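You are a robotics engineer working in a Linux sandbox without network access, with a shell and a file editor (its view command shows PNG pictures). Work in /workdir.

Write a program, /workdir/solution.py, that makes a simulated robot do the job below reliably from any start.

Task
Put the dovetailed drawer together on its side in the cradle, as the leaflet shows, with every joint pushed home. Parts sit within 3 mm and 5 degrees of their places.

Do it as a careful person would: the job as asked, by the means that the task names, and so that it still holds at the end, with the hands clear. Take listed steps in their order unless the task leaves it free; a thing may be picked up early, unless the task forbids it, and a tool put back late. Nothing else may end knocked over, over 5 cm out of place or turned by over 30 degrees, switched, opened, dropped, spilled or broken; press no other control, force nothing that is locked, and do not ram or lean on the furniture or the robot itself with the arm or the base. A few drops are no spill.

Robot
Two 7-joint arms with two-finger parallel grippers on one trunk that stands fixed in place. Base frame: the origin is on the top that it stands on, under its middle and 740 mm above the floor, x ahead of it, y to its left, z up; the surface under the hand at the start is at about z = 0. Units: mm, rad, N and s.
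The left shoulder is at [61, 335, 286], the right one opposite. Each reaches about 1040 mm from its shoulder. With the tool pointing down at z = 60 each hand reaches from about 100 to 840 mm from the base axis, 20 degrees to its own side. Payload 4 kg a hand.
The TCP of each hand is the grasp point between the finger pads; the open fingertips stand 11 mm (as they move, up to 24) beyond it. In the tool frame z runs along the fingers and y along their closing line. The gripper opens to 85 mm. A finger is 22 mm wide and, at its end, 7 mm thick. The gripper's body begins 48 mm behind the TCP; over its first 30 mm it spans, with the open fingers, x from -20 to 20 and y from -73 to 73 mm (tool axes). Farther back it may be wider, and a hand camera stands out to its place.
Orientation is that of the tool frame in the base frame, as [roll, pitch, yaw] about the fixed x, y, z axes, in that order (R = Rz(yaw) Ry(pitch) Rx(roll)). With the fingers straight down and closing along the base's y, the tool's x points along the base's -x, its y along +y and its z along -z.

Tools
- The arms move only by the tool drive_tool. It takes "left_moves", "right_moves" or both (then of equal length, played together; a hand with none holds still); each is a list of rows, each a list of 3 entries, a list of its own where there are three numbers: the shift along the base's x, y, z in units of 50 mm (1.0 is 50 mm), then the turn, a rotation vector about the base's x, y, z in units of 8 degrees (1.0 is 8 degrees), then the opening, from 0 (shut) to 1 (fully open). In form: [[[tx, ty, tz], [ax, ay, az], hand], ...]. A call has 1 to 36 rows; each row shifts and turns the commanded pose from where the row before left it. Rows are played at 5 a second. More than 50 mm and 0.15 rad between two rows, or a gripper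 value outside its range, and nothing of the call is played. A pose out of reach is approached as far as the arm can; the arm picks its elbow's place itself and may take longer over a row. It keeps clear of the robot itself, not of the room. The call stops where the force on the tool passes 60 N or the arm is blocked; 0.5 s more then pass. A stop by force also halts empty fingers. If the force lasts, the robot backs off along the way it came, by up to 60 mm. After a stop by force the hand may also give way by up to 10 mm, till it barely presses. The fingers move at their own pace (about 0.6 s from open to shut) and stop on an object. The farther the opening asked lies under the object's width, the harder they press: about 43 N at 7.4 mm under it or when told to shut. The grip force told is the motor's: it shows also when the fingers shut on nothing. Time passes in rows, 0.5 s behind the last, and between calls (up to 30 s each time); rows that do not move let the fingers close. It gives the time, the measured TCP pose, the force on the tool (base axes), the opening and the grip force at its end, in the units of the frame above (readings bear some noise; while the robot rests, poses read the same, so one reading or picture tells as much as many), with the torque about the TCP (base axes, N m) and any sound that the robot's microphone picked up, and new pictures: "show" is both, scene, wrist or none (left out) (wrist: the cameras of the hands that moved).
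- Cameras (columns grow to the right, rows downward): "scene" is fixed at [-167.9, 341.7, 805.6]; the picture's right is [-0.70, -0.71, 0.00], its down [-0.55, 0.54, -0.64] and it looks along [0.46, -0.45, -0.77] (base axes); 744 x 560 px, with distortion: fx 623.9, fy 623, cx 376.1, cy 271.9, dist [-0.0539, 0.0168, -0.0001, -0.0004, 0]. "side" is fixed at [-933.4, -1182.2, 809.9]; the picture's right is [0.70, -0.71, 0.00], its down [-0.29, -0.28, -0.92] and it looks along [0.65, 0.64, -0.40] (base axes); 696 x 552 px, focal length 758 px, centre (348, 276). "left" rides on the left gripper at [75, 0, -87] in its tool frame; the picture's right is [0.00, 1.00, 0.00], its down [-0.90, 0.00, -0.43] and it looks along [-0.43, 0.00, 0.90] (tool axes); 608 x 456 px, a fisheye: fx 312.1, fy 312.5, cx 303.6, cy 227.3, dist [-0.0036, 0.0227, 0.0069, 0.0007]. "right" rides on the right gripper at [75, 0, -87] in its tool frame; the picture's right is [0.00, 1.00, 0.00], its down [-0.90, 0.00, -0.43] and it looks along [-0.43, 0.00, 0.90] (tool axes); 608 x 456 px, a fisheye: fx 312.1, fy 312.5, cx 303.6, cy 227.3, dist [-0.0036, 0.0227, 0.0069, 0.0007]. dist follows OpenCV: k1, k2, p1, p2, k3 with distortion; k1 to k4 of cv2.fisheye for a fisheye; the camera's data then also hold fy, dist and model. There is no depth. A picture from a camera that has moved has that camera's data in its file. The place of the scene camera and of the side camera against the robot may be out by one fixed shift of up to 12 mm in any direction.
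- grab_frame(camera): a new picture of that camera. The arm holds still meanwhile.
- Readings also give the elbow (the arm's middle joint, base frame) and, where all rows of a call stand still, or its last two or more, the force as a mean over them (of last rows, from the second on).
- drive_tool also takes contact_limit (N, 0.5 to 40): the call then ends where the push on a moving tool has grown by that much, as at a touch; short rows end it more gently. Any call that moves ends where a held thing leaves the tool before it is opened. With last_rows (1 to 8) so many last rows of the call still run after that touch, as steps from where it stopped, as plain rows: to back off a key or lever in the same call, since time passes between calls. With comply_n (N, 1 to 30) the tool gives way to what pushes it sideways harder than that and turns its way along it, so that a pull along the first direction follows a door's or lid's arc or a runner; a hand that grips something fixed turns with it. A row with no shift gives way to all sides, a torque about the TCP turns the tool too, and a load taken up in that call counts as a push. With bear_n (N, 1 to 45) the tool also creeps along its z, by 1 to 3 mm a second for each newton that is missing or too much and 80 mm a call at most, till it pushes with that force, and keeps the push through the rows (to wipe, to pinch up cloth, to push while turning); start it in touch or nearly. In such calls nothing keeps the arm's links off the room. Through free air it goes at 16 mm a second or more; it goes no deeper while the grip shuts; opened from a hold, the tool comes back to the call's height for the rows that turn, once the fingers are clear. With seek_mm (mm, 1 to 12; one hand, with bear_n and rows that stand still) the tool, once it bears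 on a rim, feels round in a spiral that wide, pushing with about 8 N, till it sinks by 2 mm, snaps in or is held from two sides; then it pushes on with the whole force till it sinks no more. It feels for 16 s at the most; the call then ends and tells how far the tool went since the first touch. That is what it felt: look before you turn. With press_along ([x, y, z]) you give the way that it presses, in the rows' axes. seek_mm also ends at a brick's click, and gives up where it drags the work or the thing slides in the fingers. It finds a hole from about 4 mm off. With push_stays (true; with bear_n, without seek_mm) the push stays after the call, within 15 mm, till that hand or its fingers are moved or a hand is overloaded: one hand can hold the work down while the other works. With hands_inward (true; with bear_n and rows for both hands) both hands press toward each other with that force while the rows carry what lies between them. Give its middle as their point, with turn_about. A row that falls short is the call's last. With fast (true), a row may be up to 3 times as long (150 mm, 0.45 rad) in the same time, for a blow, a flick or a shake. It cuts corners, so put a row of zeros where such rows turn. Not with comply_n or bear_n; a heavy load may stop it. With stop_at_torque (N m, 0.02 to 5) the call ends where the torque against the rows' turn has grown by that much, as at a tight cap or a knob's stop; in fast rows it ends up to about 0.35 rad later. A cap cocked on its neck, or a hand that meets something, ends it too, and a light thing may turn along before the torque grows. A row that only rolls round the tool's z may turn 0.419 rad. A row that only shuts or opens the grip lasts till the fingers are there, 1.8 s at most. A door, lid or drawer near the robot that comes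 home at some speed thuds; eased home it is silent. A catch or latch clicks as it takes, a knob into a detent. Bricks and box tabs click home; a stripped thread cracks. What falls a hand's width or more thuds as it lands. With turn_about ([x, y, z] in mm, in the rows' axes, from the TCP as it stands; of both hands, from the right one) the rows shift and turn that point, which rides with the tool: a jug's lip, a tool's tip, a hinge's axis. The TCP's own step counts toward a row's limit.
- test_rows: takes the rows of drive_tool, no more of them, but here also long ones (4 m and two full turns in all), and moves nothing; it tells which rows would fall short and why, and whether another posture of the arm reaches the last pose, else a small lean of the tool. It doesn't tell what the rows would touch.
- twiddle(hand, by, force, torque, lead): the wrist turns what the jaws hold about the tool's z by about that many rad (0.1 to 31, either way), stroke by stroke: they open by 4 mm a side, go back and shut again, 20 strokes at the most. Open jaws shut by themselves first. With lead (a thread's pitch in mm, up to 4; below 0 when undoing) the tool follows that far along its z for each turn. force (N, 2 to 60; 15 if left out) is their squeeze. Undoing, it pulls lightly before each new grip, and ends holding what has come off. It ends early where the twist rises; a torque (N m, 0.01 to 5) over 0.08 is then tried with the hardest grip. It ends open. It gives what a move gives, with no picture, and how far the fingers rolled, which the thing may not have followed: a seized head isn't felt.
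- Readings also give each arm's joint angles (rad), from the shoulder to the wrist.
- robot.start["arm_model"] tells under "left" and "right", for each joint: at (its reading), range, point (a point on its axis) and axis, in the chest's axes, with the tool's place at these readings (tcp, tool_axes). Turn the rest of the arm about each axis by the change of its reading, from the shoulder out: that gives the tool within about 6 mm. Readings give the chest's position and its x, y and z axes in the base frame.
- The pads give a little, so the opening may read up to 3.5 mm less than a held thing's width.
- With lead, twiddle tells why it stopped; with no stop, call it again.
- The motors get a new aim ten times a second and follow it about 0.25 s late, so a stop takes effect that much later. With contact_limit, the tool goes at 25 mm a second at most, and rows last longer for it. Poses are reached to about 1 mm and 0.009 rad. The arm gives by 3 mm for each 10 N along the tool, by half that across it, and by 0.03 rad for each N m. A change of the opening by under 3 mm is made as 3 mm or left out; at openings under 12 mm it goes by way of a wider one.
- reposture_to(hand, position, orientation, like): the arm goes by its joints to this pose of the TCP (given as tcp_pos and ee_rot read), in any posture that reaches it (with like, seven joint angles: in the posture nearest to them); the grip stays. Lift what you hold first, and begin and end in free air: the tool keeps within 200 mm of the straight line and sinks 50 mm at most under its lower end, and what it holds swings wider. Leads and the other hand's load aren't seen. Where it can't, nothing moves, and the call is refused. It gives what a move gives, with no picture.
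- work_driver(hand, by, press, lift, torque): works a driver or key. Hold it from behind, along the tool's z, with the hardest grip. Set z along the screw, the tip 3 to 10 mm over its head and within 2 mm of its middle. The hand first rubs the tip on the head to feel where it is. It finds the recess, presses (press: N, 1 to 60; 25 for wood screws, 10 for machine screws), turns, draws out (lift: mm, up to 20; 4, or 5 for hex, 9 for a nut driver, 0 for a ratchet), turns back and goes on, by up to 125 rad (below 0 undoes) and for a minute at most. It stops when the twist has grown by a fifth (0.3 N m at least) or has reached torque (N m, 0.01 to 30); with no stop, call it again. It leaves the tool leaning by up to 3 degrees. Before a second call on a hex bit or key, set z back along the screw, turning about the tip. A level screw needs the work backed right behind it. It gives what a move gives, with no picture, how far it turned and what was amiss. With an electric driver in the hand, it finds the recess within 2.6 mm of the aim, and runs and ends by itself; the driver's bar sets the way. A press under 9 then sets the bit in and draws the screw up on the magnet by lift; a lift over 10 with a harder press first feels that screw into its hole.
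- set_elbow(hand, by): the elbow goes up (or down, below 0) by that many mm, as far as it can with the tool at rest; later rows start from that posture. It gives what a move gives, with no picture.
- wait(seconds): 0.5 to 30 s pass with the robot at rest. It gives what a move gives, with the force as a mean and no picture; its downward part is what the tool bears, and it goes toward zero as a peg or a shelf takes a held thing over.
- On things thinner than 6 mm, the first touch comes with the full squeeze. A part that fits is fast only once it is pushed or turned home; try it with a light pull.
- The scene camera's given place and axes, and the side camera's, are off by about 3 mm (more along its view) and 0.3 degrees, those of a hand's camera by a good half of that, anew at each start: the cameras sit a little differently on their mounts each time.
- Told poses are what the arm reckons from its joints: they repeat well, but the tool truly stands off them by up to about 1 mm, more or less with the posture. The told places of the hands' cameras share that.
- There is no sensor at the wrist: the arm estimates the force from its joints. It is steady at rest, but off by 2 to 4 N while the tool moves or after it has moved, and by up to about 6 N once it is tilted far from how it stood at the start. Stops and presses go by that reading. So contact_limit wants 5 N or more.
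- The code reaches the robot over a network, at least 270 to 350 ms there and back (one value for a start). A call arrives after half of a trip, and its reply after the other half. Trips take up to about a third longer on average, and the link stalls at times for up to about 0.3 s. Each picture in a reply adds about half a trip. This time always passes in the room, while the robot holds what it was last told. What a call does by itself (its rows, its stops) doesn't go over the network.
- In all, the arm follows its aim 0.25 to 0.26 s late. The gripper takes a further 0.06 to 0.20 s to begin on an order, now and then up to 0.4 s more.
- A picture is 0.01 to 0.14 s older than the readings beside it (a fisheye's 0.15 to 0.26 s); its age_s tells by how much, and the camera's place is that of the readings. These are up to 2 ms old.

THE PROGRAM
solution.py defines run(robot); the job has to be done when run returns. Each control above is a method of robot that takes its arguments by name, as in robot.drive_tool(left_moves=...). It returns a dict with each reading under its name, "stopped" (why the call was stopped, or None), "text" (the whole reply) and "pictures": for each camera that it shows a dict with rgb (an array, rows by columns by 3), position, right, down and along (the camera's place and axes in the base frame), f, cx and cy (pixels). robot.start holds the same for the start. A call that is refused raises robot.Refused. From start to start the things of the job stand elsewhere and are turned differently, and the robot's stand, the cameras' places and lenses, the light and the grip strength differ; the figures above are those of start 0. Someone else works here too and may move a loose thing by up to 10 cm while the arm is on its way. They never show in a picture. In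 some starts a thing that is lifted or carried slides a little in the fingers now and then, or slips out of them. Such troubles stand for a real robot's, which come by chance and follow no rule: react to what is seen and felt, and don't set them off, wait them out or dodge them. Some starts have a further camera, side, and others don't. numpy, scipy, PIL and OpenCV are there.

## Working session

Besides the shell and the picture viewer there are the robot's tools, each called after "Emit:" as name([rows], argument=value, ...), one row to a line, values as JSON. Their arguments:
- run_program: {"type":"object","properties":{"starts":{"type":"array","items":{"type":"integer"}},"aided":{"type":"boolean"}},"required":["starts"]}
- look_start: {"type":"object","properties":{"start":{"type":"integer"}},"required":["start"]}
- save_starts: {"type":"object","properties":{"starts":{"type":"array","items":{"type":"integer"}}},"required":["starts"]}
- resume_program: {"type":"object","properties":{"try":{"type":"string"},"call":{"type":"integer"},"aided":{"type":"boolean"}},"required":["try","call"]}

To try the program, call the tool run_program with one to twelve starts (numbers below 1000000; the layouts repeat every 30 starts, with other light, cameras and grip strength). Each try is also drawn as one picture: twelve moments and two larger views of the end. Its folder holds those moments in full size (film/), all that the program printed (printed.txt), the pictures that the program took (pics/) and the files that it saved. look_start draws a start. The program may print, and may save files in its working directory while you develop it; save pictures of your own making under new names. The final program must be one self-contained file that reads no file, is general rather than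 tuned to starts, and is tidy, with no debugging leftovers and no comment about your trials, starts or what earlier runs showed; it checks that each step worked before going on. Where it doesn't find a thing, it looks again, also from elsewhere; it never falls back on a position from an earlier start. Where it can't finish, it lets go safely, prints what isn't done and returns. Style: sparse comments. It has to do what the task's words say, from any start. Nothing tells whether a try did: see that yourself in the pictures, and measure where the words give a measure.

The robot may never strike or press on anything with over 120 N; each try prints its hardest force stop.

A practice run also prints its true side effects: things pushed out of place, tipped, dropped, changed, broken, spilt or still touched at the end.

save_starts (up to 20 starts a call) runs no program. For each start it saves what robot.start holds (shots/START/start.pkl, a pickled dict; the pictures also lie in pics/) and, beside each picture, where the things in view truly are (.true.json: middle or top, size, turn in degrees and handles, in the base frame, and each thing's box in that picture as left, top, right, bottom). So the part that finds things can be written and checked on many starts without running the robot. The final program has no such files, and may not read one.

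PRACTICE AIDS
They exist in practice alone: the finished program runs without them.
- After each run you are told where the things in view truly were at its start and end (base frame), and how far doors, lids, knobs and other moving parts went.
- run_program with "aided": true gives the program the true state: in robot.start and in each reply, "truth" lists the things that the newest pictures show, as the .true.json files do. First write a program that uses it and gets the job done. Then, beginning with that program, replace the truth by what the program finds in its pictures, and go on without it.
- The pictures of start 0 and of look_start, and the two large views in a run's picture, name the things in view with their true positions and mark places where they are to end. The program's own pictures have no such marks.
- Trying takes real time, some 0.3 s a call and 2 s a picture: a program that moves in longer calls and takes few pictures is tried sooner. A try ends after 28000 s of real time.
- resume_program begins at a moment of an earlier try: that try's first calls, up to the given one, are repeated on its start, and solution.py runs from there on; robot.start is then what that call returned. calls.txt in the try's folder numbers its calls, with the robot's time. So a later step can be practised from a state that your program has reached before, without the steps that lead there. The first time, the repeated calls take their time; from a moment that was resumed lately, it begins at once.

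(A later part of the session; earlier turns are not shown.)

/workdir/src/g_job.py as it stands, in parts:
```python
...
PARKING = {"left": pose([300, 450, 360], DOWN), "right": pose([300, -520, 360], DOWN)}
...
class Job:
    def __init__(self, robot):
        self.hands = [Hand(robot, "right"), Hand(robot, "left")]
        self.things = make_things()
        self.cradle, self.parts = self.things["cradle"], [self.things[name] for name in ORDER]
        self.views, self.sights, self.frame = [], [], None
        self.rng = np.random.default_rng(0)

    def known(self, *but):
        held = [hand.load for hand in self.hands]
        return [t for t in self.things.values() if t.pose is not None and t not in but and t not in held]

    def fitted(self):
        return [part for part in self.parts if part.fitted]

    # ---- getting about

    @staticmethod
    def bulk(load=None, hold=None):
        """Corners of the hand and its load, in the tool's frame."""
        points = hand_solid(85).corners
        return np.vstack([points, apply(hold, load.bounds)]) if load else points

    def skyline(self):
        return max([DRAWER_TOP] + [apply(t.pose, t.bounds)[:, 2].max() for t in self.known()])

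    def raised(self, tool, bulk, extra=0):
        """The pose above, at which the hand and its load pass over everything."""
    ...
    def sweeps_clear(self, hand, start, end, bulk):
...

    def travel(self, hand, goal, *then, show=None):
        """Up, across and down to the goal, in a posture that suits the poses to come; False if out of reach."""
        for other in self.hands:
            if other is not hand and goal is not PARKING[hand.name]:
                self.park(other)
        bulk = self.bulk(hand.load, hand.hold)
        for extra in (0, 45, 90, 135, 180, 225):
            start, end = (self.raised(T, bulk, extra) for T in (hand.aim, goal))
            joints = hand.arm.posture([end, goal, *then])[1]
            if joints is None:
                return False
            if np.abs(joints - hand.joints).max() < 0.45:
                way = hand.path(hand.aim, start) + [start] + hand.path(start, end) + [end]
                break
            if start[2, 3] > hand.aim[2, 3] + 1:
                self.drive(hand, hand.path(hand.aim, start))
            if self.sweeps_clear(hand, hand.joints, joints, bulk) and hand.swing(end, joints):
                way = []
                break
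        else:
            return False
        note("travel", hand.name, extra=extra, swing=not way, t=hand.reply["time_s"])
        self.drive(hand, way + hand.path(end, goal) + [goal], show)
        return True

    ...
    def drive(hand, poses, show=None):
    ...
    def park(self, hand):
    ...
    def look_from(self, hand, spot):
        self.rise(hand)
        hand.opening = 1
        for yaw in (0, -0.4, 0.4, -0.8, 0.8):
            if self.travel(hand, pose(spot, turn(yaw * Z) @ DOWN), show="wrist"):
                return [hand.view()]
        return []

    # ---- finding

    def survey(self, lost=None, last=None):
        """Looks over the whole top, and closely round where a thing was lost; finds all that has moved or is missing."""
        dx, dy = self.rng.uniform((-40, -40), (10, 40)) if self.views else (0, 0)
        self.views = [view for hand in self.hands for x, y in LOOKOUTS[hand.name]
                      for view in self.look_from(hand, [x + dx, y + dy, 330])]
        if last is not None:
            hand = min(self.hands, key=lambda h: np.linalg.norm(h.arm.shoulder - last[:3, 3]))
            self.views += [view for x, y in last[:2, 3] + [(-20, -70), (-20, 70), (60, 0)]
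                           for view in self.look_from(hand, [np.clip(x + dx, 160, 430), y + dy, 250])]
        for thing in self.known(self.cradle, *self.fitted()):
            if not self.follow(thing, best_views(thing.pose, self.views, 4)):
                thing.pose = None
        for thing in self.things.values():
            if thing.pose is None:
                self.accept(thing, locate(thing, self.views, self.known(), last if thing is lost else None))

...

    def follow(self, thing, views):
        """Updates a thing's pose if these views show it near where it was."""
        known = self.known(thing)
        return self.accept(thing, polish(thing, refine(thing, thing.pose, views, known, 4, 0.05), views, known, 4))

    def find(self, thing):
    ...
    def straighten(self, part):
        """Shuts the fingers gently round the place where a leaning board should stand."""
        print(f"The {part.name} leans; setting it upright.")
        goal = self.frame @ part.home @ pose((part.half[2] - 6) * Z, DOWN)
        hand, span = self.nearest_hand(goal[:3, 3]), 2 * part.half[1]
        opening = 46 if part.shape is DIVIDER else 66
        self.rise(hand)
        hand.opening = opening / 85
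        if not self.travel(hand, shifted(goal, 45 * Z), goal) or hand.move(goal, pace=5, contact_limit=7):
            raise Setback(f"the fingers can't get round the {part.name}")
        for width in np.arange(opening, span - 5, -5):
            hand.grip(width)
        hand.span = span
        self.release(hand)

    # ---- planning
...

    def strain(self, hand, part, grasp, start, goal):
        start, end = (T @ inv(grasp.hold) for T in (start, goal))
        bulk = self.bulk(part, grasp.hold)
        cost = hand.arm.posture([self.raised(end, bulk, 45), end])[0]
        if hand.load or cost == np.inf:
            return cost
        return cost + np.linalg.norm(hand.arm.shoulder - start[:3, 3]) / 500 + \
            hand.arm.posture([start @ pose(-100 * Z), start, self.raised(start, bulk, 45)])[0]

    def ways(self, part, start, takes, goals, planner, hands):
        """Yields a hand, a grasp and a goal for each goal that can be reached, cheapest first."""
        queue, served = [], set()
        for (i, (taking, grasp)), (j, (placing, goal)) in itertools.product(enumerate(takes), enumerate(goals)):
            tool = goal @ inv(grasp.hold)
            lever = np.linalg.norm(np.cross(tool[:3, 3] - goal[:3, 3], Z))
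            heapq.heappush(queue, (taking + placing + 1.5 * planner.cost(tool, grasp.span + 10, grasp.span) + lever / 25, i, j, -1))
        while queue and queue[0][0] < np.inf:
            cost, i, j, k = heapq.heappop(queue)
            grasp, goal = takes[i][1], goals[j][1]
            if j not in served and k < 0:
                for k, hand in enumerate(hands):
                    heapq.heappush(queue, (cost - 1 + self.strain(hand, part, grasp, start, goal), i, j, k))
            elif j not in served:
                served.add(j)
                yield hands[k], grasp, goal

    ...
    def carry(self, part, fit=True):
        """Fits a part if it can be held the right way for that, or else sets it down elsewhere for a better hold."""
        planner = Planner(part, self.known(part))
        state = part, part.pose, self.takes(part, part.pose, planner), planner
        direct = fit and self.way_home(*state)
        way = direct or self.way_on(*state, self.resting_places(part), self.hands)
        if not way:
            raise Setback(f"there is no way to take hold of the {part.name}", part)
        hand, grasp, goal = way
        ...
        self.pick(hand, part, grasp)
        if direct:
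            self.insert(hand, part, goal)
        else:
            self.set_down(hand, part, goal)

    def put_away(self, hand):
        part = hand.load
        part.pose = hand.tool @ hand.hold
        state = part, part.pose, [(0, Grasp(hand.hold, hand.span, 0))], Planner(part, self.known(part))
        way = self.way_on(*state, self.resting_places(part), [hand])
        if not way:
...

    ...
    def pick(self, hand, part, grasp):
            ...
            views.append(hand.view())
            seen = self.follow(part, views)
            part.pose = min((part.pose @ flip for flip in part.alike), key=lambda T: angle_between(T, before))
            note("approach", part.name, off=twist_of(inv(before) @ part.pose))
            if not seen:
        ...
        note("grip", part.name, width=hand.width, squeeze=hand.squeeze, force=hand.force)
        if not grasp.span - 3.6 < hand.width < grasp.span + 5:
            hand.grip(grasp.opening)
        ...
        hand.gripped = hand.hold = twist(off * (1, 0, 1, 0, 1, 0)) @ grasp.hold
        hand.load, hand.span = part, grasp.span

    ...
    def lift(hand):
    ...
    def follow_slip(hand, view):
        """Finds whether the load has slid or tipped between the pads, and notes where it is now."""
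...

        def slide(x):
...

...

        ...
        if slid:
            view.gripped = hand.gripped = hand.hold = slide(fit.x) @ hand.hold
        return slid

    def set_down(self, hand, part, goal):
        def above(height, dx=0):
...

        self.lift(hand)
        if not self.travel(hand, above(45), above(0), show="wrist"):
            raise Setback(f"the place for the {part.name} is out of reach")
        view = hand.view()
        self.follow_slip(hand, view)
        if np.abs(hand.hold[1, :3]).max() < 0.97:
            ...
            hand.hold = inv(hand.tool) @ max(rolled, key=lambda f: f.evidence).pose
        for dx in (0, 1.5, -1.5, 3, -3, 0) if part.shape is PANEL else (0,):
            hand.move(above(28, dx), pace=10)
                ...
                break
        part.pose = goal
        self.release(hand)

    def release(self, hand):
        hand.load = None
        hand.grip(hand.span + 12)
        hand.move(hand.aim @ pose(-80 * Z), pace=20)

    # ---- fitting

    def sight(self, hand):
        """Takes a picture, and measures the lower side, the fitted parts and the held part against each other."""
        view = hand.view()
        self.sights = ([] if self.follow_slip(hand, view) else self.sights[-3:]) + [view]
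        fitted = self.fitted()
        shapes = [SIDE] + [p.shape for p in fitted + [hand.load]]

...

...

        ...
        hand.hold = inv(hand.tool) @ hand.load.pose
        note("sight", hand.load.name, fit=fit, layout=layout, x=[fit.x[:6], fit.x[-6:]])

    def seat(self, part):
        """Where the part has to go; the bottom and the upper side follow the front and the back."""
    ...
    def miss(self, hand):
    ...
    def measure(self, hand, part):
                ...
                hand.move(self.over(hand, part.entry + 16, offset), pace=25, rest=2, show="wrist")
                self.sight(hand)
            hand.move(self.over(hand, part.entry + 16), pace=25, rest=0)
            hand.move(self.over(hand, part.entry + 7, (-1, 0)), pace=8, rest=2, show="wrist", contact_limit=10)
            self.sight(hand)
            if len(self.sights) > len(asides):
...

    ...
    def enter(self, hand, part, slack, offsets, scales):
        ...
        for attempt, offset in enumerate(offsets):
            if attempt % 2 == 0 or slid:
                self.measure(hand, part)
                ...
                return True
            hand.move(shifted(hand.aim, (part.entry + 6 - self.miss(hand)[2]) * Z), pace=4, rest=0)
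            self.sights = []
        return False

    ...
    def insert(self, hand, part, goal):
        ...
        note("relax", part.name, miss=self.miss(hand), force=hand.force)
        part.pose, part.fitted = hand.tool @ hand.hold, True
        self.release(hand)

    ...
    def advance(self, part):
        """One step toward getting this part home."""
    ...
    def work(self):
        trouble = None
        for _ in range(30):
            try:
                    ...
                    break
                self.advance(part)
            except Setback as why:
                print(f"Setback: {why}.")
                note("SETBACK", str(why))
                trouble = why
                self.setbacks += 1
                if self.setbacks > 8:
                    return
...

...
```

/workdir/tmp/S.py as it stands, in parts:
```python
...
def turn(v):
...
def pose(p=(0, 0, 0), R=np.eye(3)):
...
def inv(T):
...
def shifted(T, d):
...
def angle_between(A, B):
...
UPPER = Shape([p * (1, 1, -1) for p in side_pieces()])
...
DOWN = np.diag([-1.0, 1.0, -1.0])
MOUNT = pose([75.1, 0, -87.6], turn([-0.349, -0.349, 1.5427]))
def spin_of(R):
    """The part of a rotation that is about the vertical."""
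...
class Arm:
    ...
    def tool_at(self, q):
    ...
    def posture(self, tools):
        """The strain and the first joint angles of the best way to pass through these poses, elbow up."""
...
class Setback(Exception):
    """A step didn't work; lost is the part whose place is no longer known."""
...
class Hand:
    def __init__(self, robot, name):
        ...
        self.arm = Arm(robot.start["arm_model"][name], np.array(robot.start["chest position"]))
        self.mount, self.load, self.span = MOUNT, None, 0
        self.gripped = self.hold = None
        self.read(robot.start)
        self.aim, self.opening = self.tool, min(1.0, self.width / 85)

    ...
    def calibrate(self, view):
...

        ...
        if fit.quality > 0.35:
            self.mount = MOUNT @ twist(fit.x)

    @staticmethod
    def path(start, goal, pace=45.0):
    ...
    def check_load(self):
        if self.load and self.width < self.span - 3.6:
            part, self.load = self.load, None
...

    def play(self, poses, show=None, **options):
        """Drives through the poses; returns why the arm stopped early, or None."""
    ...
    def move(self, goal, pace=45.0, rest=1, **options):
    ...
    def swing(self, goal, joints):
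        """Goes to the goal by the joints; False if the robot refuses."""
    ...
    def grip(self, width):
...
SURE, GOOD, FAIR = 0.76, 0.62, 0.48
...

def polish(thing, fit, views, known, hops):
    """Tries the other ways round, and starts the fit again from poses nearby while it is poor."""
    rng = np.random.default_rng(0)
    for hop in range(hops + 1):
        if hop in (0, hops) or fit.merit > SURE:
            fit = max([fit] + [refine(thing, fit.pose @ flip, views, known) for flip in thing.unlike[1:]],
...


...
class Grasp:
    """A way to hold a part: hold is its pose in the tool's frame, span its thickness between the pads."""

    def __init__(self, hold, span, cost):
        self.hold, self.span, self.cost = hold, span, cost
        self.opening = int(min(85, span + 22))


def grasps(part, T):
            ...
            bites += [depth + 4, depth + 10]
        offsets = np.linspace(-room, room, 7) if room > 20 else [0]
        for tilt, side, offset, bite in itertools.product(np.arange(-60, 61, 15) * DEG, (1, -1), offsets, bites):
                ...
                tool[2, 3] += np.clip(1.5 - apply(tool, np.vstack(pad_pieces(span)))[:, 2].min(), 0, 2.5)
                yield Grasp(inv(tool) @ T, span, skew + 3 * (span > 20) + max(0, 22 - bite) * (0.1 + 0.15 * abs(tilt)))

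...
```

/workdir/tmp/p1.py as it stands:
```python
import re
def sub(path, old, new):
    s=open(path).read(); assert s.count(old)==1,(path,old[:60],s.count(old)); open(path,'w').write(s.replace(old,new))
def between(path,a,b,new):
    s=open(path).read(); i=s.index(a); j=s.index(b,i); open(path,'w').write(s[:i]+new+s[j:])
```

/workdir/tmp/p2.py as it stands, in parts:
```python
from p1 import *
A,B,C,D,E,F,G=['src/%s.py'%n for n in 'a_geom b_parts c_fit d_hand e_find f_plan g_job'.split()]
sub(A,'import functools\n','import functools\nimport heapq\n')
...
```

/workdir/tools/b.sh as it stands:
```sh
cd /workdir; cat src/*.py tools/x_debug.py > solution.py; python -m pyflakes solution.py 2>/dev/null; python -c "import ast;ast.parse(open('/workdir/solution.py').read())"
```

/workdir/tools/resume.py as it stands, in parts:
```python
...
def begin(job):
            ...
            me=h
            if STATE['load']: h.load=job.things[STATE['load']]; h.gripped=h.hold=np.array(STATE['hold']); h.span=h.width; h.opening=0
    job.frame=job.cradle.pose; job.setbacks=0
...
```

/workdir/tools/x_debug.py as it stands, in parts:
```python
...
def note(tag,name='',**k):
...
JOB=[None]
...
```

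```bash
cd /workdir; cat > tmp/p3.py <<'E'
from p1 import *
A,B,C,D,E,F,G=['src/%s.py'%n for n in 'a_geom b_parts c_fit d_hand e_find f_plan g_job'.split()]
sub(D,'''        self.mount, self.load, self.span = MOUNT, None, 0
        self.gripped = self.hold = None
''','''        self.mount = MOUNT
        self.load = self.grasp = self.gripped = self.hold = None
''')
sub(D,"self.width < self.span - 3.6","self.width < self.grasp.least")
sub(F,'''    """A way to hold a part: hold is its pose in the tool's frame, span its thickness between the pads."""

    def __init__(self, hold, span, cost):
        self.hold, self.span, self.cost = hold, span, cost
''','''    """A way to hold a part: hold is its pose in the tool's frame, span its thickness between the pads;
    a part that is taken askew may roll to a narrower one."""

    def __init__(self, hold, span, narrowest, cost):
        self.hold, self.span, self.least, self.cost = hold, span, narrowest - 3.6, cost
''')
sub(F,'''                yield Grasp(inv(tool) @ T, span, skew + 3 * (span > 20) + max(0, 22 - bite) * (0.1 + 0.15 * abs(tilt)))''',
'''                cost = skew + 3 * (span > 20) + max(0, 22 - bite) * (0.1 + 0.15 * abs(tilt))
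                yield Grasp(inv(tool) @ T, span, 2 * part.half.min() if skew else span, cost)''')
sub(F,"if room > 20 else [0]","if room > 20 and not skew else [0]")
sub(E,'''def polish(thing, fit, views, known, hops):
    """Tries the other ways round, and starts the fit again from poses nearby while it is poor."""''','''def polish(thing, fit, views, known, hops, flips=True):
    """Tries the other ways round, and starts the fit again from poses nearby while it is poor."""''')
sub(E,"        if hop in (0, hops) or fit.merit > SURE:","        if flips and (hop in (0, hops) or fit.merit > SURE):")
between(G,'    def travel(','    @staticmethod\n    def drive','''    def cross(self, hand, goal, *then):
        """Gets above the goal, or gives the rows that do; None if there is no way."""
        bulk = self.bulk(hand.load, hand.hold)
        for extra in (0, 45, 90, 135):
            start, end = (self.raised(T, bulk, extra) for T in (hand.aim, goal))
            joints = hand.arm.posture([end, goal, *then])[1]
            if joints is None:
                return None
            if np.abs(joints - hand.joints).max() < 0.45:
                return hand.path(hand.aim, start) + [start] + hand.path(start, end) + [end]
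            short = start[2, 3] > hand.aim[2, 3] + 1 and hand.play(hand.path(hand.aim, start))
            if self.sweeps_clear(hand, hand.joints, joints, bulk) and hand.swing(end, joints):
                note("swing", hand.name, extra=extra, t=hand.reply["time_s"])
                return [end]
            if short:
                break
        return None

    def travel(self, hand, goal, *then, show=None):
        """Up, across and down to the goal, in a posture that suits the poses to come; False if out of reach."""
        for other in self.hands:
            if other is not hand and goal is not PARKING[hand.name]:
                self.park(other)
        joints = hand.arm.posture([goal, *then])[1]
        if joints is None:
            return False
        way = self.cross(hand, goal, *then)
        for share in (0.5, 0.25, 0.75):
            if way is None:
                spin = spin_of(hand.arm.tool_at(hand.joints + share * (joints - hand.joints))[:3, :3] @ DOWN)
                y = hand.aim[1, 3] + share * (goal[1, 3] - hand.aim[1, 3])
                note("via", hand.name, share=share, y=y, spin=spin)
                self.drive(hand, self.cross(hand, pose([300, 0.7 * y + 0.3 * hand.arm.shoulder[1], 250], turn(spin * Z) @ DOWN)) or [])
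                way = self.cross(hand, goal, *then)
        if way:
            self.drive(hand, way + hand.path(way[-1], goal) + [goal], show)
        return bool(way)

''')
between(G,'''        if last is not None:
            hand = min(''','        for thing in self.known(self.cradle','''        if last is not None:
            self.views += self.look_round(last[:3, 3] + (dx, dy, 0))
''')
sub(G,'''    # ---- finding
''','''    def look_round(self, point):
        hand = min(self.hands, key=lambda h: np.linalg.norm(h.arm.shoulder - point))
        return [view for x, y in point[:2] + [(-20, -70), (-20, 70), (60, 0)]
                for view in self.look_from(hand, [np.clip(x, 160, 430), y, 250])]

    # ---- finding
''')
sub(G,'def follow(self, thing, views):','def follow(self, thing, views, flips=True):')
sub(G,'views, known, 4))\n','views, known, 4, flips))\n')
sub(G,'''            seen = self.follow(part, views)
            part.pose = min((part.pose @ flip for flip in part.alike), key=lambda T: angle_between(T, before))
''','''            seen = self.follow(part, views, flips=False)
''')
sub(G,'''        hand.span = span
        self.release(hand)
''','''        self.release(hand, span)
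''')
between(G,'    def strain(','    def ways(','''    def strain(self, hand, part, grasp, start, goal):
        """How awkward the arm's postures are at both ends of a move, and how far its joints turn between them."""
        start, end = (T @ inv(grasp.hold) for T in (start, goal))
        bulk = self.bulk(part, grasp.hold)
        placing, after = hand.arm.posture([self.raised(end, bulk, 45), end])
        taking, before = (0, hand.joints) if hand.load or after is None else \\
            hand.arm.posture([self.raised(start, bulk, 45), start @ pose(-100 * Z), start])
        if before is None or after is None:
            return np.inf
        return taking + placing + 0.5 * np.abs(after - before).max() + np.linalg.norm(hand.arm.shoulder - start[:3, 3]) / 500

''')
sub(G,'''        queue, served = [], set()
''','''        queue, served = [], set()
        takes, goals = ([(cost + self.doubt * self.rng.random(), item) for cost, item in items] for items in (takes, goals))
''')
sub(G,"self.rng = np.random.default_rng(0)\n","self.rng, self.doubt = np.random.default_rng(0), 0\n")
sub(G,"[(0, Grasp(hand.hold, hand.span, 0))]","[(0, Grasp(hand.hold, hand.grasp.span, 0, 0))]")
sub(G,"if not grasp.span - 3.6 < hand.width < grasp.span + 5:","if not grasp.least < hand.width < grasp.span + 5:")
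sub(G,"hand.load, hand.span = part, grasp.span","hand.load, hand.grasp = part, grasp")
sub(G,"            view.gripped = hand.gripped = hand.hold = slide(fit.x) @ hand.hold\n","""            hand.hold, hand.gripped = slide(fit.x) @ hand.hold, slide(fit.x) @ hand.gripped
            view.gripped = hand.gripped
""")
between(G,'''        self.lift(hand)
        if not self.travel(hand, above(45)''','''        for dx in (0, 1.5''','''        if not self.travel(hand, above(45), above(0), show="wrist"):
            raise Setback(f"the place for the {part.name} is out of reach")
        self.follow_slip(hand, hand.view())
''')
sub(G,'''        else:
            self.set_down(hand, part, goal)
''','''        else:
            self.lift(hand)
            self.set_down(hand, part, goal)
''')
between(G,'''        part.pose = goal
        self.release(hand)''','''        hand.move(hand.aim @ pose(-80''','''        part.pose = goal
        self.release(hand, hand.grasp.span)
        if not self.follow(part, self.look_round(goal[:3, 3])):
            raise Setback(f"the {part.name} didn't stay where it was put", part)

    @staticmethod
    def release(hand, span):
        hand.load = None
        hand.grip(span + 12)
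''')
sub(G,'''        part.pose, part.fitted = hand.tool @ hand.hold, True
        self.release(hand)''','''        part.pose, part.fitted = hand.tool @ hand.hold, True
        self.release(hand, hand.grasp.span)''')
sub(G,'''        self.sights = ([] if self.follow_slip(hand, view) else self.sights[-3:]) + [view]
''','''        slid, self.sights = self.follow_slip(hand, view), self.sights[-3:] + [view]
''')
sub(G,'''        note("sight", hand.load.name, fit=fit, layout=layout, x=[fit.x[:6], fit.x[-6:]])
''','''        note("sight", hand.load.name, fit=fit, layout=layout, x=[fit.x[:6], fit.x[-6:]])
        return slid
''')
sub(G,'''            self.sight(hand)
            if len(self.sights) > len(asides):
                return
''','''            # the upper side slides along its length, where it has play
            if not self.sight(hand) or part.shape is UPPER:
                return
''')
sub(G,"            if attempt % 2 == 0 or slid:","            if attempt % 2 == 0 or slid and part.shape is not UPPER:")
sub(G,'''            hand.move(shifted(hand.aim, (part.entry + 6 - self.miss(hand)[2]) * Z), pace=4, rest=0)
            self.sights = []
''','''            hand.move(shifted(hand.aim, (part.entry + 6 - self.miss(hand)[2]) * Z), pace=4, rest=0)
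            self.sights = self.sights[-1:] * 0
'''.replace('self.sights[-1:] * 0','[]'))
sub(G,'''                self.advance(part)
''','''                self.advance(part)
                self.doubt = 0
''')
sub(G,'''                trouble = why
''','''                trouble, self.doubt = why, self.doubt + 0.7 * (why.lost is None or self.doubt > 0) + 0.01
''')
E
PYTHONPATH=tmp python tmp/p3.py; sed -i 's/h.span=h.width;/h.grasp=Grasp(h.hold,h.width,h.width,0);/' tools/resume.py; export OMP_NUM_THREADS=1 OPENBLAS_NUM_THREADS=1; python tools/t23.py 025_start103 18 front '[475.82,-75.54,20.38,-890,1330,-431]'; python tools/t23.py 025_start114 18 front; python tools/t23.py 026_start92 44 'upper side'; bash tools/b.sh; grep -n 'span' src/g_job.py | head -30
```

```text
   left span50 cost6.0 [476. -76.  22.] [-0.01 -0.   -1.  ] -> [166. -64.  25.] [-0.01 -0.   -1.  ] up [-0.6 -0.8 -0. ] 1.2s
   right span12 cost0.0 [133. -60.  36.] [-0.28 -0.78 -0.55] -> [195. 200.  29.] [ 0.87  0.   -0.5 ] up [0. 0. 1.] 0.4s
   right span12 cost0.0 [214. 200. 109.] [ 0.  0. -1.] -> [320.   8. 119.] [ 0. -0. -1.] up [ 0. -0.  1.] 0.1s
   right span12 cost0.0 [200. 189.  47.] [ 0.01  0.   -1.  ] -> [175.  34.  46.] [-0.  0. -1.] up [1. 0. 0.] 3.7s
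   right span12 cost0.0 [175.  34.  47.] [ 0.25 -0.43 -0.87] -> [185.  80.  90.] [-0.87 -0.   -0.5 ] up [0. 0. 1.] 1.1s
   left span12 cost0.0 [166.  80. 109.] [ 0.  0. -1.] -> [321.  60. 120.] [ 0.  0. -1.] up [0. 0. 1.] 0.1s
   left span56 cost4.2 [ 287. -295.   27.] [ 0.03  0.04 -1.  ] -> [320. -35. 139.] [ 0.01 -0.   -1.  ] up [ 0. -0.  1.] 0.3s
200:        hand, span = self.nearest_hand(goal[:3, 3]), 2 * part.half[1]
206:        for width in np.arange(opening, span - 5, -5):
208:        self.release(hand, span)
215:        found = [(g.cost + planner.cost(start @ inv(g.hold), g.opening, g.span), g) for g in grasps(part, start)]
236:            heapq.heappush(queue, (taking + placing + 1.5 * planner.cost(tool, grasp.span + 10, grasp.span) + lever / 25, i, j, -1))
282:        note("plan", part.name, hand=hand.name, span=grasp.span, direct=bool(direct), start=twist_of(part.pose @ inv(grasp.hold) @ pose(R=DOWN)), end=twist_of(goal @ inv(grasp.hold) @ pose(R=DOWN)))
293:        state = part, part.pose, [(0, Grasp(hand.hold, hand.grasp.span, 0, 0))], Planner(part, self.known(part))
318:        goal[2, 3] += max(0, 1.5 - apply(goal, hand_solid(int(grasp.span)).corners)[:, 2].min())
326:        if not grasp.least < hand.width < grasp.span + 5:
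375:        self.release(hand, hand.grasp.span)
380:    def release(hand, span):
382:        hand.grip(span + 12)
542:        self.release(hand, hand.grasp.span)
```

```bash
cd /workdir; cat > tools/x_drop.py <<'E'

# forced drops, for practice only
_lift=Job.lift; DROPPED=set()
def lift(hand):
    _lift(hand); job=JOB[0]; part=hand.load
    if part.name in FORCE and part.name not in DROPPED:
        DROPPED.add(part.name); rng=np.random.default_rng(int(abs(hand.tool[:3,3].sum())*1000))
        top=job.raised(hand.aim,job.bulk(part,hand.hold)); f=rng.uniform(0,1.4)
        hand.move(shifted(hand.aim,min(f,1)*(top-hand.aim)[:3,3]),rest=0)
        if f>1: hand.move(shifted(hand.aim,np.r_[(f-1)*(job.cradle.pose-hand.aim)[:2,3],0]),rest=0)
        note('FORCED',part.name,f=f)
        hand.grip(hand.width+5); hand.grip(0); hand.play([hand.aim]*3)
Job.lift=staticmethod(lift)
E
cat > tools/bd.sh <<'E'
cd /workdir; (cat src/*.py tools/x_debug.py; echo "FORCE=$1"; cat tools/x_drop.py) > solution.py
E
sed -i 's/if self.setbacks > 8:/if self.doubt > 3:/; s/for _ in range(30):\n            try/XX/' src/g_job.py; sed -i 's/        for _ in range(30):/        for _ in range(60):/' src/g_job.py; grep -n 'range(60)' src/*.py; bash tools/bd.sh "['back','first divider','second divider','upper side','front']"; sed -n '/    def work/,$p' src/g_job.py
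```

```text
src/g_job.py:585:        for _ in range(60):
    def work(self):
        trouble = None
        for _ in range(60):
            try:
                if trouble:
                    self.recover(trouble.lost)
                trouble, part = None, next((p for p in self.parts if p.leans or not p.fitted), None)
                if part is None:
                    break
                self.advance(part)
                self.doubt = 0
            except Setback as why:
                print(f"Setback: {why}.")
                note("SETBACK", str(why))
                trouble, self.doubt = why, self.doubt + 0.7 * (why.lost is None or self.doubt > 0) + 0.01
                self.setbacks += 1
                if self.doubt > 3:
                    return
        for hand in self.hands:
            self.park(hand)

    def run(self):
        self.setbacks = 0
        for hand in self.hands:
            hand.calibrate(hand.view())
            hand.move(pose([*hand.aim[:2, 3], max(340, hand.aim[2, 3])], hand.aim[:3, :3]))
        self.survey()
        self.work()


def run(robot):
    Job(robot).run()
```

Emit:
run_program(starts=[133,144,121,126,128], aided=true)

```text
start 133: the program ran to its end; ended at 2374 s after 1152 calls; force stops 0; side effects: none; picture: runs/027_start133/film.png
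truly, at the start (base frame, mm): drawer front middle [474.0, -68.0, 15.0], turned -72.0 degrees; drawer back middle [374.0, 145.0, 68.0], turned 25.0 degrees; drawer bottom middle [282.0, -236.0, 60.0], turned -6.0 degrees; divider middle [283.0, 103.0, 60.0], turned 25.0 degrees; divider middle [329.0, 124.0, 60.0], turned 25.0 degrees; upper drawer side middle [390.0, -462.0, 9.0], turned -82.0 degrees; drawer leaflet middle [612.0, -293.0, 133.0], turned -84.0 degrees; slotted block middle [306.0, 113.0, 15.0], turned 25.0 degrees; lower drawer side middle [320.0, -80.0, 15.0], turned -90.0 degrees; carton leaflet middle [631.0, 255.0, 133.0], turned 90.0 degrees; slim diamond middle [470.0, 275.0, 10.0], turned -83.0 degrees; board rest middle [370.0, -375.0, 7.0], turned -90.0 degrees; panel block middle [282.0, -239.0, 15.0], turned -96.0 degrees; slim diamond middle [375.0, 322.0, 10.0], turned -86.0 degrees; slim diamond middle [280.0, 275.0, 10.0], turned -96.0 degrees; slim diamond middle [470.0, 370.0, 10.0], turned -99.0 degrees
truly, at the end (base frame, mm): drawer front middle [214.0, 234.0, 28.0], turned -90.0 degrees; drawer back middle [374.0, 145.0, 68.0], turned 25.0 degrees; drawer bottom middle [272.0, -295.0, 25.0], turned 0.0 degrees; divider middle [283.0, 103.0, 60.0], turned 25.0 degrees; divider middle [329.0, 124.0, 60.0], turned 25.0 degrees; upper drawer side middle [390.0, -462.0, 9.0], turned -82.0 degrees; slim diamond middle [280.0, 275.0, 10.0], turned -96.0 degrees; slotted block middle [306.0, 113.0, 15.0], turned 25.0 degrees; slim diamond middle [280.0, 370.0, 10.0], turned -82.0 degrees; slim diamond middle [375.0, 322.0, 10.0], turned -86.0 degrees; slim diamond middle [470.0, 275.0, 10.0], turned -83.0 degrees; slim diamond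 middle [470.0, 370.0, 10.0], turned -99.0 degrees; lower drawer side middle [320.0, -80.0, 15.0], turned -90.0 degrees; ten-sided frame middle [335.0, 550.0, 12.0], turned -90.0 degrees
Setback: the bottom didn't stay where it was put.
Setback: the left hand was stopped on its way: out of reach.
Setback: the right hand was stopped on its way: out of reach.
Setback: the right hand was stopped on its way: out of reach.
Setback: the right hand was stopped on its way: out of reach.
Setback: the right hand was stopped on its way: out of reach.
fitted [0, 0, 0, 0, 0, 0] calls 1152 views 252

start 144: the program ran to its end; ended at 540 s after 233 calls; force stops 0; side effects: dovetail front is still touched; picture: runs/027_start144/film.png
truly, at the start (base frame, mm): drawer front middle [226.0, 173.0, 28.0], turned -138.0 degrees; drawer back middle [422.0, 209.0, 68.0], turned -5.0 degrees; drawer bottom middle [401.0, -194.0, 60.0], turned 19.0 degrees; divider middle [322.0, 218.0, 60.0], turned -5.0 degrees; divider middle [372.0, 213.0, 60.0], turned -5.0 degrees; upper drawer side middle [434.0, -375.0, 18.0], turned 47.0 degrees; panel block middle [402.0, -196.0, 15.0], turned -71.0 degrees; drawer leaflet middle [637.0, -141.0, 133.0], turned -90.0 degrees; slotted block middle [347.0, 215.0, 15.0], turned -5.0 degrees; lower drawer side middle [320.0, -30.0, 15.0], turned -90.0 degrees; slim diamond middle [470.0, 325.0, 10.0], turned -83.0 degrees; carton leaflet middle [631.0, 305.0, 133.0], turned 90.0 degrees; board rest middle [370.0, -325.0, 7.0], turned -90.0 degrees; slim diamond middle [375.0, 372.0, 10.0], turned -86.0 degrees; slim diamond middle [280.0, 325.0, 10.0], turned -96.0 degrees; slim diamond middle [470.0, 420.0, 10.0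], turned -99.0 degrees
truly, at the end (base frame, mm): drawer front middle [314.0, 98.0, 353.0], turned -54.0 degrees; drawer back middle [422.0, 209.0, 68.0], turned -5.0 degrees; drawer bottom middle [401.0, -194.0, 60.0], turned 19.0 degrees; divider middle [322.0, 218.0, 60.0], turned -5.0 degrees; divider middle [372.0, 213.0, 60.0], turned -5.0 degrees; upper drawer side middle [434.0, -375.0, 18.0], turned 47.0 degrees; lower drawer side middle [320.0, -30.0, 15.0], turned -90.0 degrees; board rest middle [370.0, -325.0, 7.0], turned -90.0 degrees; slotted block middle [347.0, 215.0, 15.0], turned -5.0 degrees
Setback: the front slipped out of the fingers.
The front isn't home.
Setback: the place for the front is out of reach.
Setback: the place for the front is out of reach.
Setback: the place for the front is out of reach.
Setback: the place for the front is out of reach.
Setback: the place for the front is out of reach.
fitted [0, 0, 0, 0, 0, 0] calls 233 views 32

start 121: the program ran to its end; ended at 1900 s after 489 calls; force stops 0; side effects: none; picture: runs/027_start121/film.png
truly, at the start (base frame, mm): drawer front middle [184.0, 120.0, 60.0], turned -105.0 degrees; drawer back middle [458.0, 223.0, 68.0], turned -7.0 degrees; drawer bottom middle [307.0, -101.0, 60.0], turned 15.0 degrees; divider middle [359.0, 234.0, 60.0], turned -7.0 degrees; divider middle [409.0, 228.0, 60.0], turned -7.0 degrees; upper drawer side middle [218.0, -283.0, 15.0], turned -113.0 degrees; carton leaflet middle [631.0, 405.0, 133.0], turned 90.0 degrees; slim diamond middle [470.0, 425.0, 10.0], turned -83.0 degrees; slim diamond middle [470.0, 520.0, 10.0], turned -99.0 degrees; slim diamond middle [375.0, 472.0, 10.0], turned -86.0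 degrees; drawer leaflet middle [577.0, -86.0, 133.0], turned -89.0 degrees; slotted block middle [384.0, 231.0, 15.0], turned -7.0 degrees; panel block middle [308.0, -103.0, 15.0], turned -75.0 degrees; slim diamond middle [280.0, 425.0, 10.0], turned -96.0 degrees; lower drawer side middle [320.0, 70.0, 15.0], turned -90.0 degrees; slim diamond middle [280.0, 520.0, 10.0], turned -82.0 degrees
truly, at the end (base frame, mm): drawer front middle [319.0, 170.0, 69.0], turned -90.0 degrees; drawer back middle [95.0, -147.0, 62.0], turned -155.0 degrees; drawer bottom middle [275.0, -34.0, 17.0], turned 21.0 degrees; divider middle [359.0, 234.0, 60.0], turned -7.0 degrees; divider middle [409.0, 228.0, 60.0], turned -7.0 degrees; upper drawer side middle [218.0, -283.0, 15.0], turned -113.0 degrees; panel block middle [351.0, -107.0, 15.0], turned -66.0 degrees; drawer leaflet middle [577.0, -86.0, 133.0], turned -89.0 degrees; board rest middle [290.0, -229.0, 7.0], turned -116.0 degrees; lower drawer side middle [163.0, -112.0, 6.0], turned -155.0 degrees; slim diamond middle [280.0, 425.0, 10.0], turned -96.0 degrees; slim diamond middle [280.0, 520.0, 10.0], turned -82.0 degrees; slim diamond middle [375.0, 472.0, 10.0], turned -86.0 degrees; slotted block middle [384.0, 231.0, 15.0], turned -7.0 degrees; slim diamond middle [470.0, 425.0, 10.0], turned -83.0 degrees; slim diamond middle [470.0, 520.0, 10.0], turned -99.0 degrees
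Setback: the front slipped out of the fingers.
Setback: the back slipped out of the fingers.
Setback: the bottom doesn't go home.
Setback: the bottom didn't stay where it was put.
The front isn't home.
The back isn't home.
Setback: the back isn't where it was seen.
Setback: the back is out of reach.
Setback: there is no way to take hold of the bottom.
Setback: there is no way to take hold of the bottom.
Setback: there is no way to take hold of the bottom.
Setback: there is no way to take hold of the bottom.
Setback: there is no way to take hold of the bottom.
fitted [1, 0, 0, 0, 0, 0] calls 489 views 165

start 126: the program ran to its end; ended at 2057 s after 368 calls; force stops 0; side effects: none; picture: runs/027_start126/film.png
truly, at the start (base frame, mm): drawer front middle [432.0, 89.0, 60.0], turned 151.0 degrees; drawer back middle [421.0, 202.0, 68.0], turned -7.0 degrees; drawer bottom middle [382.0, -170.0, 60.0], turned -27.0 degrees; divider middle [322.0, 214.0, 60.0], turned -7.0 degrees; divider middle [371.0, 208.0, 60.0], turned -7.0 degrees; upper drawer side middle [273.0, -389.0, 6.0], turned 136.0 degrees; carton leaflet middle [631.0, 355.0, 133.0], turned 90.0 degrees; slim diamond middle [470.0, 375.0, 10.0], turned -83.0 degrees; slotted block middle [346.0, 211.0, 15.0], turned -7.0 degrees; slim diamond middle [375.0, 422.0, 10.0], turned -86.0 degrees; slim diamond middle [470.0, 470.0, 10.0], turned -99.0 degrees; panel block middle [381.0, -172.0, 15.0], turned -117.0 degrees; lower drawer side middle [320.0, 20.0, 15.0], turned -90.0 degrees; slim diamond middle [280.0, 375.0, 10.0], turned -96.0 degrees; drawer leaflet middle [620.0, -118.0, 133.0], turned -98.0 degrees; slim diamond middle [280.0, 470.0, 10.0], turned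 -82.0 degrees
truly, at the end (base frame, mm): drawer front middle [319.0, 119.0, 69.0], turned -90.0 degrees; drawer back middle [188.0, -183.0, 6.0], turned 179.0 degrees; drawer bottom middle [382.0, -170.0, 60.0], turned -27.0 degrees; divider middle [322.0, 214.0, 60.0], turned -7.0 degrees; divider middle [371.0, 208.0, 60.0], turned -7.0 degrees; upper drawer side middle [273.0, -389.0, 6.0], turned 136.0 degrees; slotted block middle [346.0, 211.0, 15.0], turned -7.0 degrees; slim diamond middle [280.0, 375.0, 10.0], turned -96.0 degrees; lower drawer side middle [320.0, 20.0, 15.0], turned -90.0 degrees; slim diamond middle [375.0, 422.0, 10.0], turned -86.0 degrees; slim diamond middle [280.0, 470.0, 10.0], turned -82.0 degrees; slim diamond middle [470.0, 375.0, 10.0], turned -83.0 degrees; board rest middle [370.0, -275.0, 7.0], turned -90.0 degrees
Setback: the front slipped out of the fingers.
Setback: the back slipped out of the fingers.
Setback: the back didn't stay where it was put.
Setback: the back slipped out of the fingers.
Setback: the back is nowhere to be seen.
Setback: the back is nowhere to be seen.
Setback: the back is nowhere to be seen.
fitted [1, 0, 0, 0, 0, 0] calls 368 views 151

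start 128: the program ran to its end; ended at 2074 s after 545 calls; force stops 0; side effects: none; picture: runs/027_start128/film.png
truly, at the start (base frame, mm): drawer front middle [421.0, 204.0, 60.0], turned 112.0 degrees; drawer back middle [280.0, 246.0, 68.0], turned 23.0 degrees; drawer bottom middle [296.0, -161.0, 60.0], turned -26.0 degrees; divider middle [188.0, 207.0, 60.0], turned 23.0 degrees; divider middle [234.0, 227.0, 60.0], turned 23.0 degrees; upper drawer side middle [247.0, -374.0, 6.0], turned 179.0 degrees; carton leaflet middle [581.0, 355.0, 133.0], turned 90.0 degrees; slim diamond middle [420.0, 375.0, 10.0], turned -83.0 degrees; slim diamond middle [325.0, 422.0, 10.0], turned -86.0 degrees; slim diamond middle [420.0, 470.0, 10.0], turned -99.0 degrees; drawer leaflet middle [574.0, -132.0, 133.0], turned -86.0 degrees; slim diamond middle [230.0, 375.0, 10.0], turned -96.0 degrees; panel block middle [295.0, -163.0, 15.0], turned -116.0 degrees; lower drawer side middle [270.0, 20.0, 15.0], turned -90.0 degrees; slim diamond middle [230.0, 470.0, 10.0], turned -82.0 degrees; slotted block middle [211.0, 217.0, 15.0], turned 23.0 degrees
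truly, at the end (base frame, mm): drawer front middle [270.0, 119.0, 69.0], turned -89.0 degrees; drawer back middle [271.0, -70.0, 69.0], turned -90.0 degrees; drawer bottom middle [290.0, 21.0, 69.0], turned -90.0 degrees; divider middle [265.0, -8.0, 69.0], turned 90.0 degrees; divider middle [264.0, 48.0, 69.0], turned 90.0 degrees; upper drawer side middle [271.0, 20.0, 123.0], turned -90.0 degrees; slim diamond middle [325.0, 422.0, 10.0], turned -86.0 degrees; slim diamond middle [230.0, 470.0, 10.0], turned -82.0 degrees; slim diamond middle [230.0, 375.0, 10.0], turned -96.0 degrees; slim diamond middle [420.0, 470.0, 10.0], turned -99.0 degrees; slim diamond middle [420.0, 375.0, 10.0], turned -83.0 degrees; ten-sided frame middle [285.0, 650.0, 12.0], turned -90.0 degrees; carton leaflet middle [581.0, 355.0, 133.0], turned 90.0 degrees; slotted block middle [211.0, 217.0, 15.0], turned 23.0 degrees; board rest middle [320.0, -275.0, 7.0], turned -90.0 degrees
Setback: the front slipped out of the fingers.
Setback: the back slipped out of the fingers.
Setback: the first divider slipped out of the fingers.
Setback: the first divider slipped out of the fingers.
Setback: the second divider slipped out of the fingers.
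Setback: the left hand was stopped on its way: out of reach.
Setback: the upper side slipped out of the fingers.
Setback: the upper side isn't where it was seen.
Setback: the upper side slipped out of the fingers.
fitted [1, 1, 1, 1, 1, 1] calls 545 views 180
```

```bash
cd /workdir; cat > tools/n.sh <<'E'
# n.sh RUN FROM COUNT : the main lines of a run's notes
grep -E "plan|SETB|FORCED|STOP|REFUS|down|grip|met |via|review|accept (${4:-zzz})" runs/$1/notes.txt | sed 's/it found no way there; nothing moved//; s/\.[0-9][0-9]\([] ]\)/\1/g' | cut -c1-150 | tail -n +$2 | head -$3
E
bash tools/n.sh 027_start133 1 26 'front'; echo; bash tools/n.sh 027_start144 1 26 front
```

```text
#19 v9 accept front ok=True fit=q0 c0 m0 n2162 pose=[475 -74 22 | -887 1324 -432]
#19 v9 plan bottom hand=right span=4 direct=False start=[281 -234 100 | -50 6 -108] end=[281 -238 102 | -3 1 -109]
#27 v11 grip bottom width=4 squeeze=33 force=[-0.9 -1.6  1.8]
#33 v12 down bottom off=[0 0 -0 | -1 -2 0] f=[ 0.4 -0.5  1.3]
#40 v15 plan bottom hand=right span=4 direct=False start=[280 -242 101 | 36 -3 -111] end=[281 -238 102 | -3 1 -109]
#45 v17 grip bottom width=4 squeeze=34 force=[-0.8 -1.1  0.4]
#51 v18 down bottom off=[0 -0 -0 | 1 -1 -3] f=[0.9 0.2 2.4]
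#58 v21 plan bottom hand=right span=4 direct=False start=[280 -239 101 | 4 -2 -114] end=[281 -238 102 | -3 1 -109]
#63 v23 grip bottom width=4 squeeze=33 force=[0.5 0.2 1.9]
#69 v24 down bottom off=[0 -0 -0 | 1 1 -1] f=[0.1 0.1 1.2]
#76 v27 plan bottom hand=right span=4 direct=False start=[281 -232 101 | -70 1 -115] end=[281 -238 102 | -3 1 -109]
#81 v29 grip bottom width=4 squeeze=33 force=[-1.6  0.1  1.3]
#87 v30 down bottom off=[0 -0 0 | -2 -1 -3] f=[-2.5  0.5  2. ]
#94 v33 plan bottom hand=right span=4 direct=False start=[280 -241 101 | 27 -1 -112] end=[281 -238 102 | -3 1 -109]
#99 v35 grip bottom width=4 squeeze=33 force=[-1.  -0.9  1.2]
#105 v36 down bottom off=[-0 0 0 | 0 4 -5] f=[ 0.  -0.1  1.3]
#112 v39 plan bottom hand=right span=4 direct=False start=[280 -241 101 | 22 -1 -114] end=[281 -238 102 | -3 1 -109]
#117 v41 grip bottom width=4 squeeze=33 force=[ 0.7 -0.7  1.1]
#123 v42 down bottom off=[0 -0 -0 | -0 2 -3] f=[-0.2 -2.3  1.6]
#130 v45 plan bottom hand=right span=4 direct=False start=[280 -238 101 | 6 -1 -113] end=[281 -238 102 | -3 1 -109]
#135 v47 grip bottom width=4 squeeze=34 force=[ 0.9 -0.6  2.4]
#141 v48 down bottom off=[0 -0 0 | -1 4 -5] f=[-0.7  1.1  0.9]
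#148 v51 plan bottom hand=right span=4 direct=False start=[280 -238 101 | 2 -1 -114] end=[281 -238 102 | -3 1 -109]
#153 v53 grip bottom width=4 squeeze=33 force=[ 0.5 -0.6  1.2]
#159 v54 down bottom off=[0 -0 -0 | -1 4 2] f=[-1.3  0.4  1.4]
#166 v57 plan bottom hand=right span=4 direct=False start=[280 -238 101 | 2 -1 -111] end=[281 -238 102 | -3 1 -109]

#19 v9 accept front ok=True fit=q0 c0 m0 n1491 pose=[217 164 27 | -1719 781 1726]
#19 v9 plan front hand=right span=12 direct=False start=[197 187 46 | -7 4 -845] end=[174 34 46 | 0 0 -1047]
#23 v10 accept front ok=True fit=q0 c0 m0 n214 pose=[218 165 28 | -1721 776 1723]
#24 v11 accept front ok=True fit=q0 c0 m0 n435 pose=[218 165 28 | -1722 781 1722]
#27 v11 grip front width=12 squeeze=24 force=[1.6 1.  2.4]
#29 v11 FORCED front f=0.28
#31 v11 SETBACK the front slipped out of the fingers 
#55 v22 accept front ok=True fit=q0 c0 m0 n1588 pose=[220 160 27 | 656 1468 -665]
#55 v22 plan front hand=right span=12 direct=True start=[250 126 42 | 436 982 -768] end=[305 58 114 | -4 -526 -1]
#59 v23 accept front ok=True fit=q0 c0 m0 n232 pose=[221 159 27 | 651 1471 -661]
#60 v24 accept front ok=True fit=q0 c0 m0 n452 pose=[221 159 27 | 655 1470 -660]
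#63 v24 grip front width=12 squeeze=25 force=[ 1.2 -2.2  0.2]
#87 v29 review front fit=q0 c0 m0 n865 off=[0 0 0 | -2 2 -2] ok=False leans=False
#87 v29 plan front hand=left span=12 direct=False start=[319 59 119 | 811 3 3030] end=[122 -89 28 | 1333 357 -2309]
#94 v30 accept front ok=True fit=q0 c0 m0 n221 pose=[318 60 68 | -14 -3140 -1]
#95 v31 accept front ok=True fit=q0 c0 m0 n425 pose=[317 60 67 | -10 -3139 -1]
#98 v31 grip front width=12 squeeze=25 force=[0.5 0.8 1.8]
#102 v31 REFUSED  
#104 v31 REFUSED  
#106 v31 REFUSED  
#106 v31 via left share=0 y=-14 spin=-2.72
#110 v31 REFUSED  
#112 v31 REFUSED  
#114 v31 REFUSED  
#114 v31 via left share=0 y=44 spin=-2.63
#116 v31 REFUSED  
```

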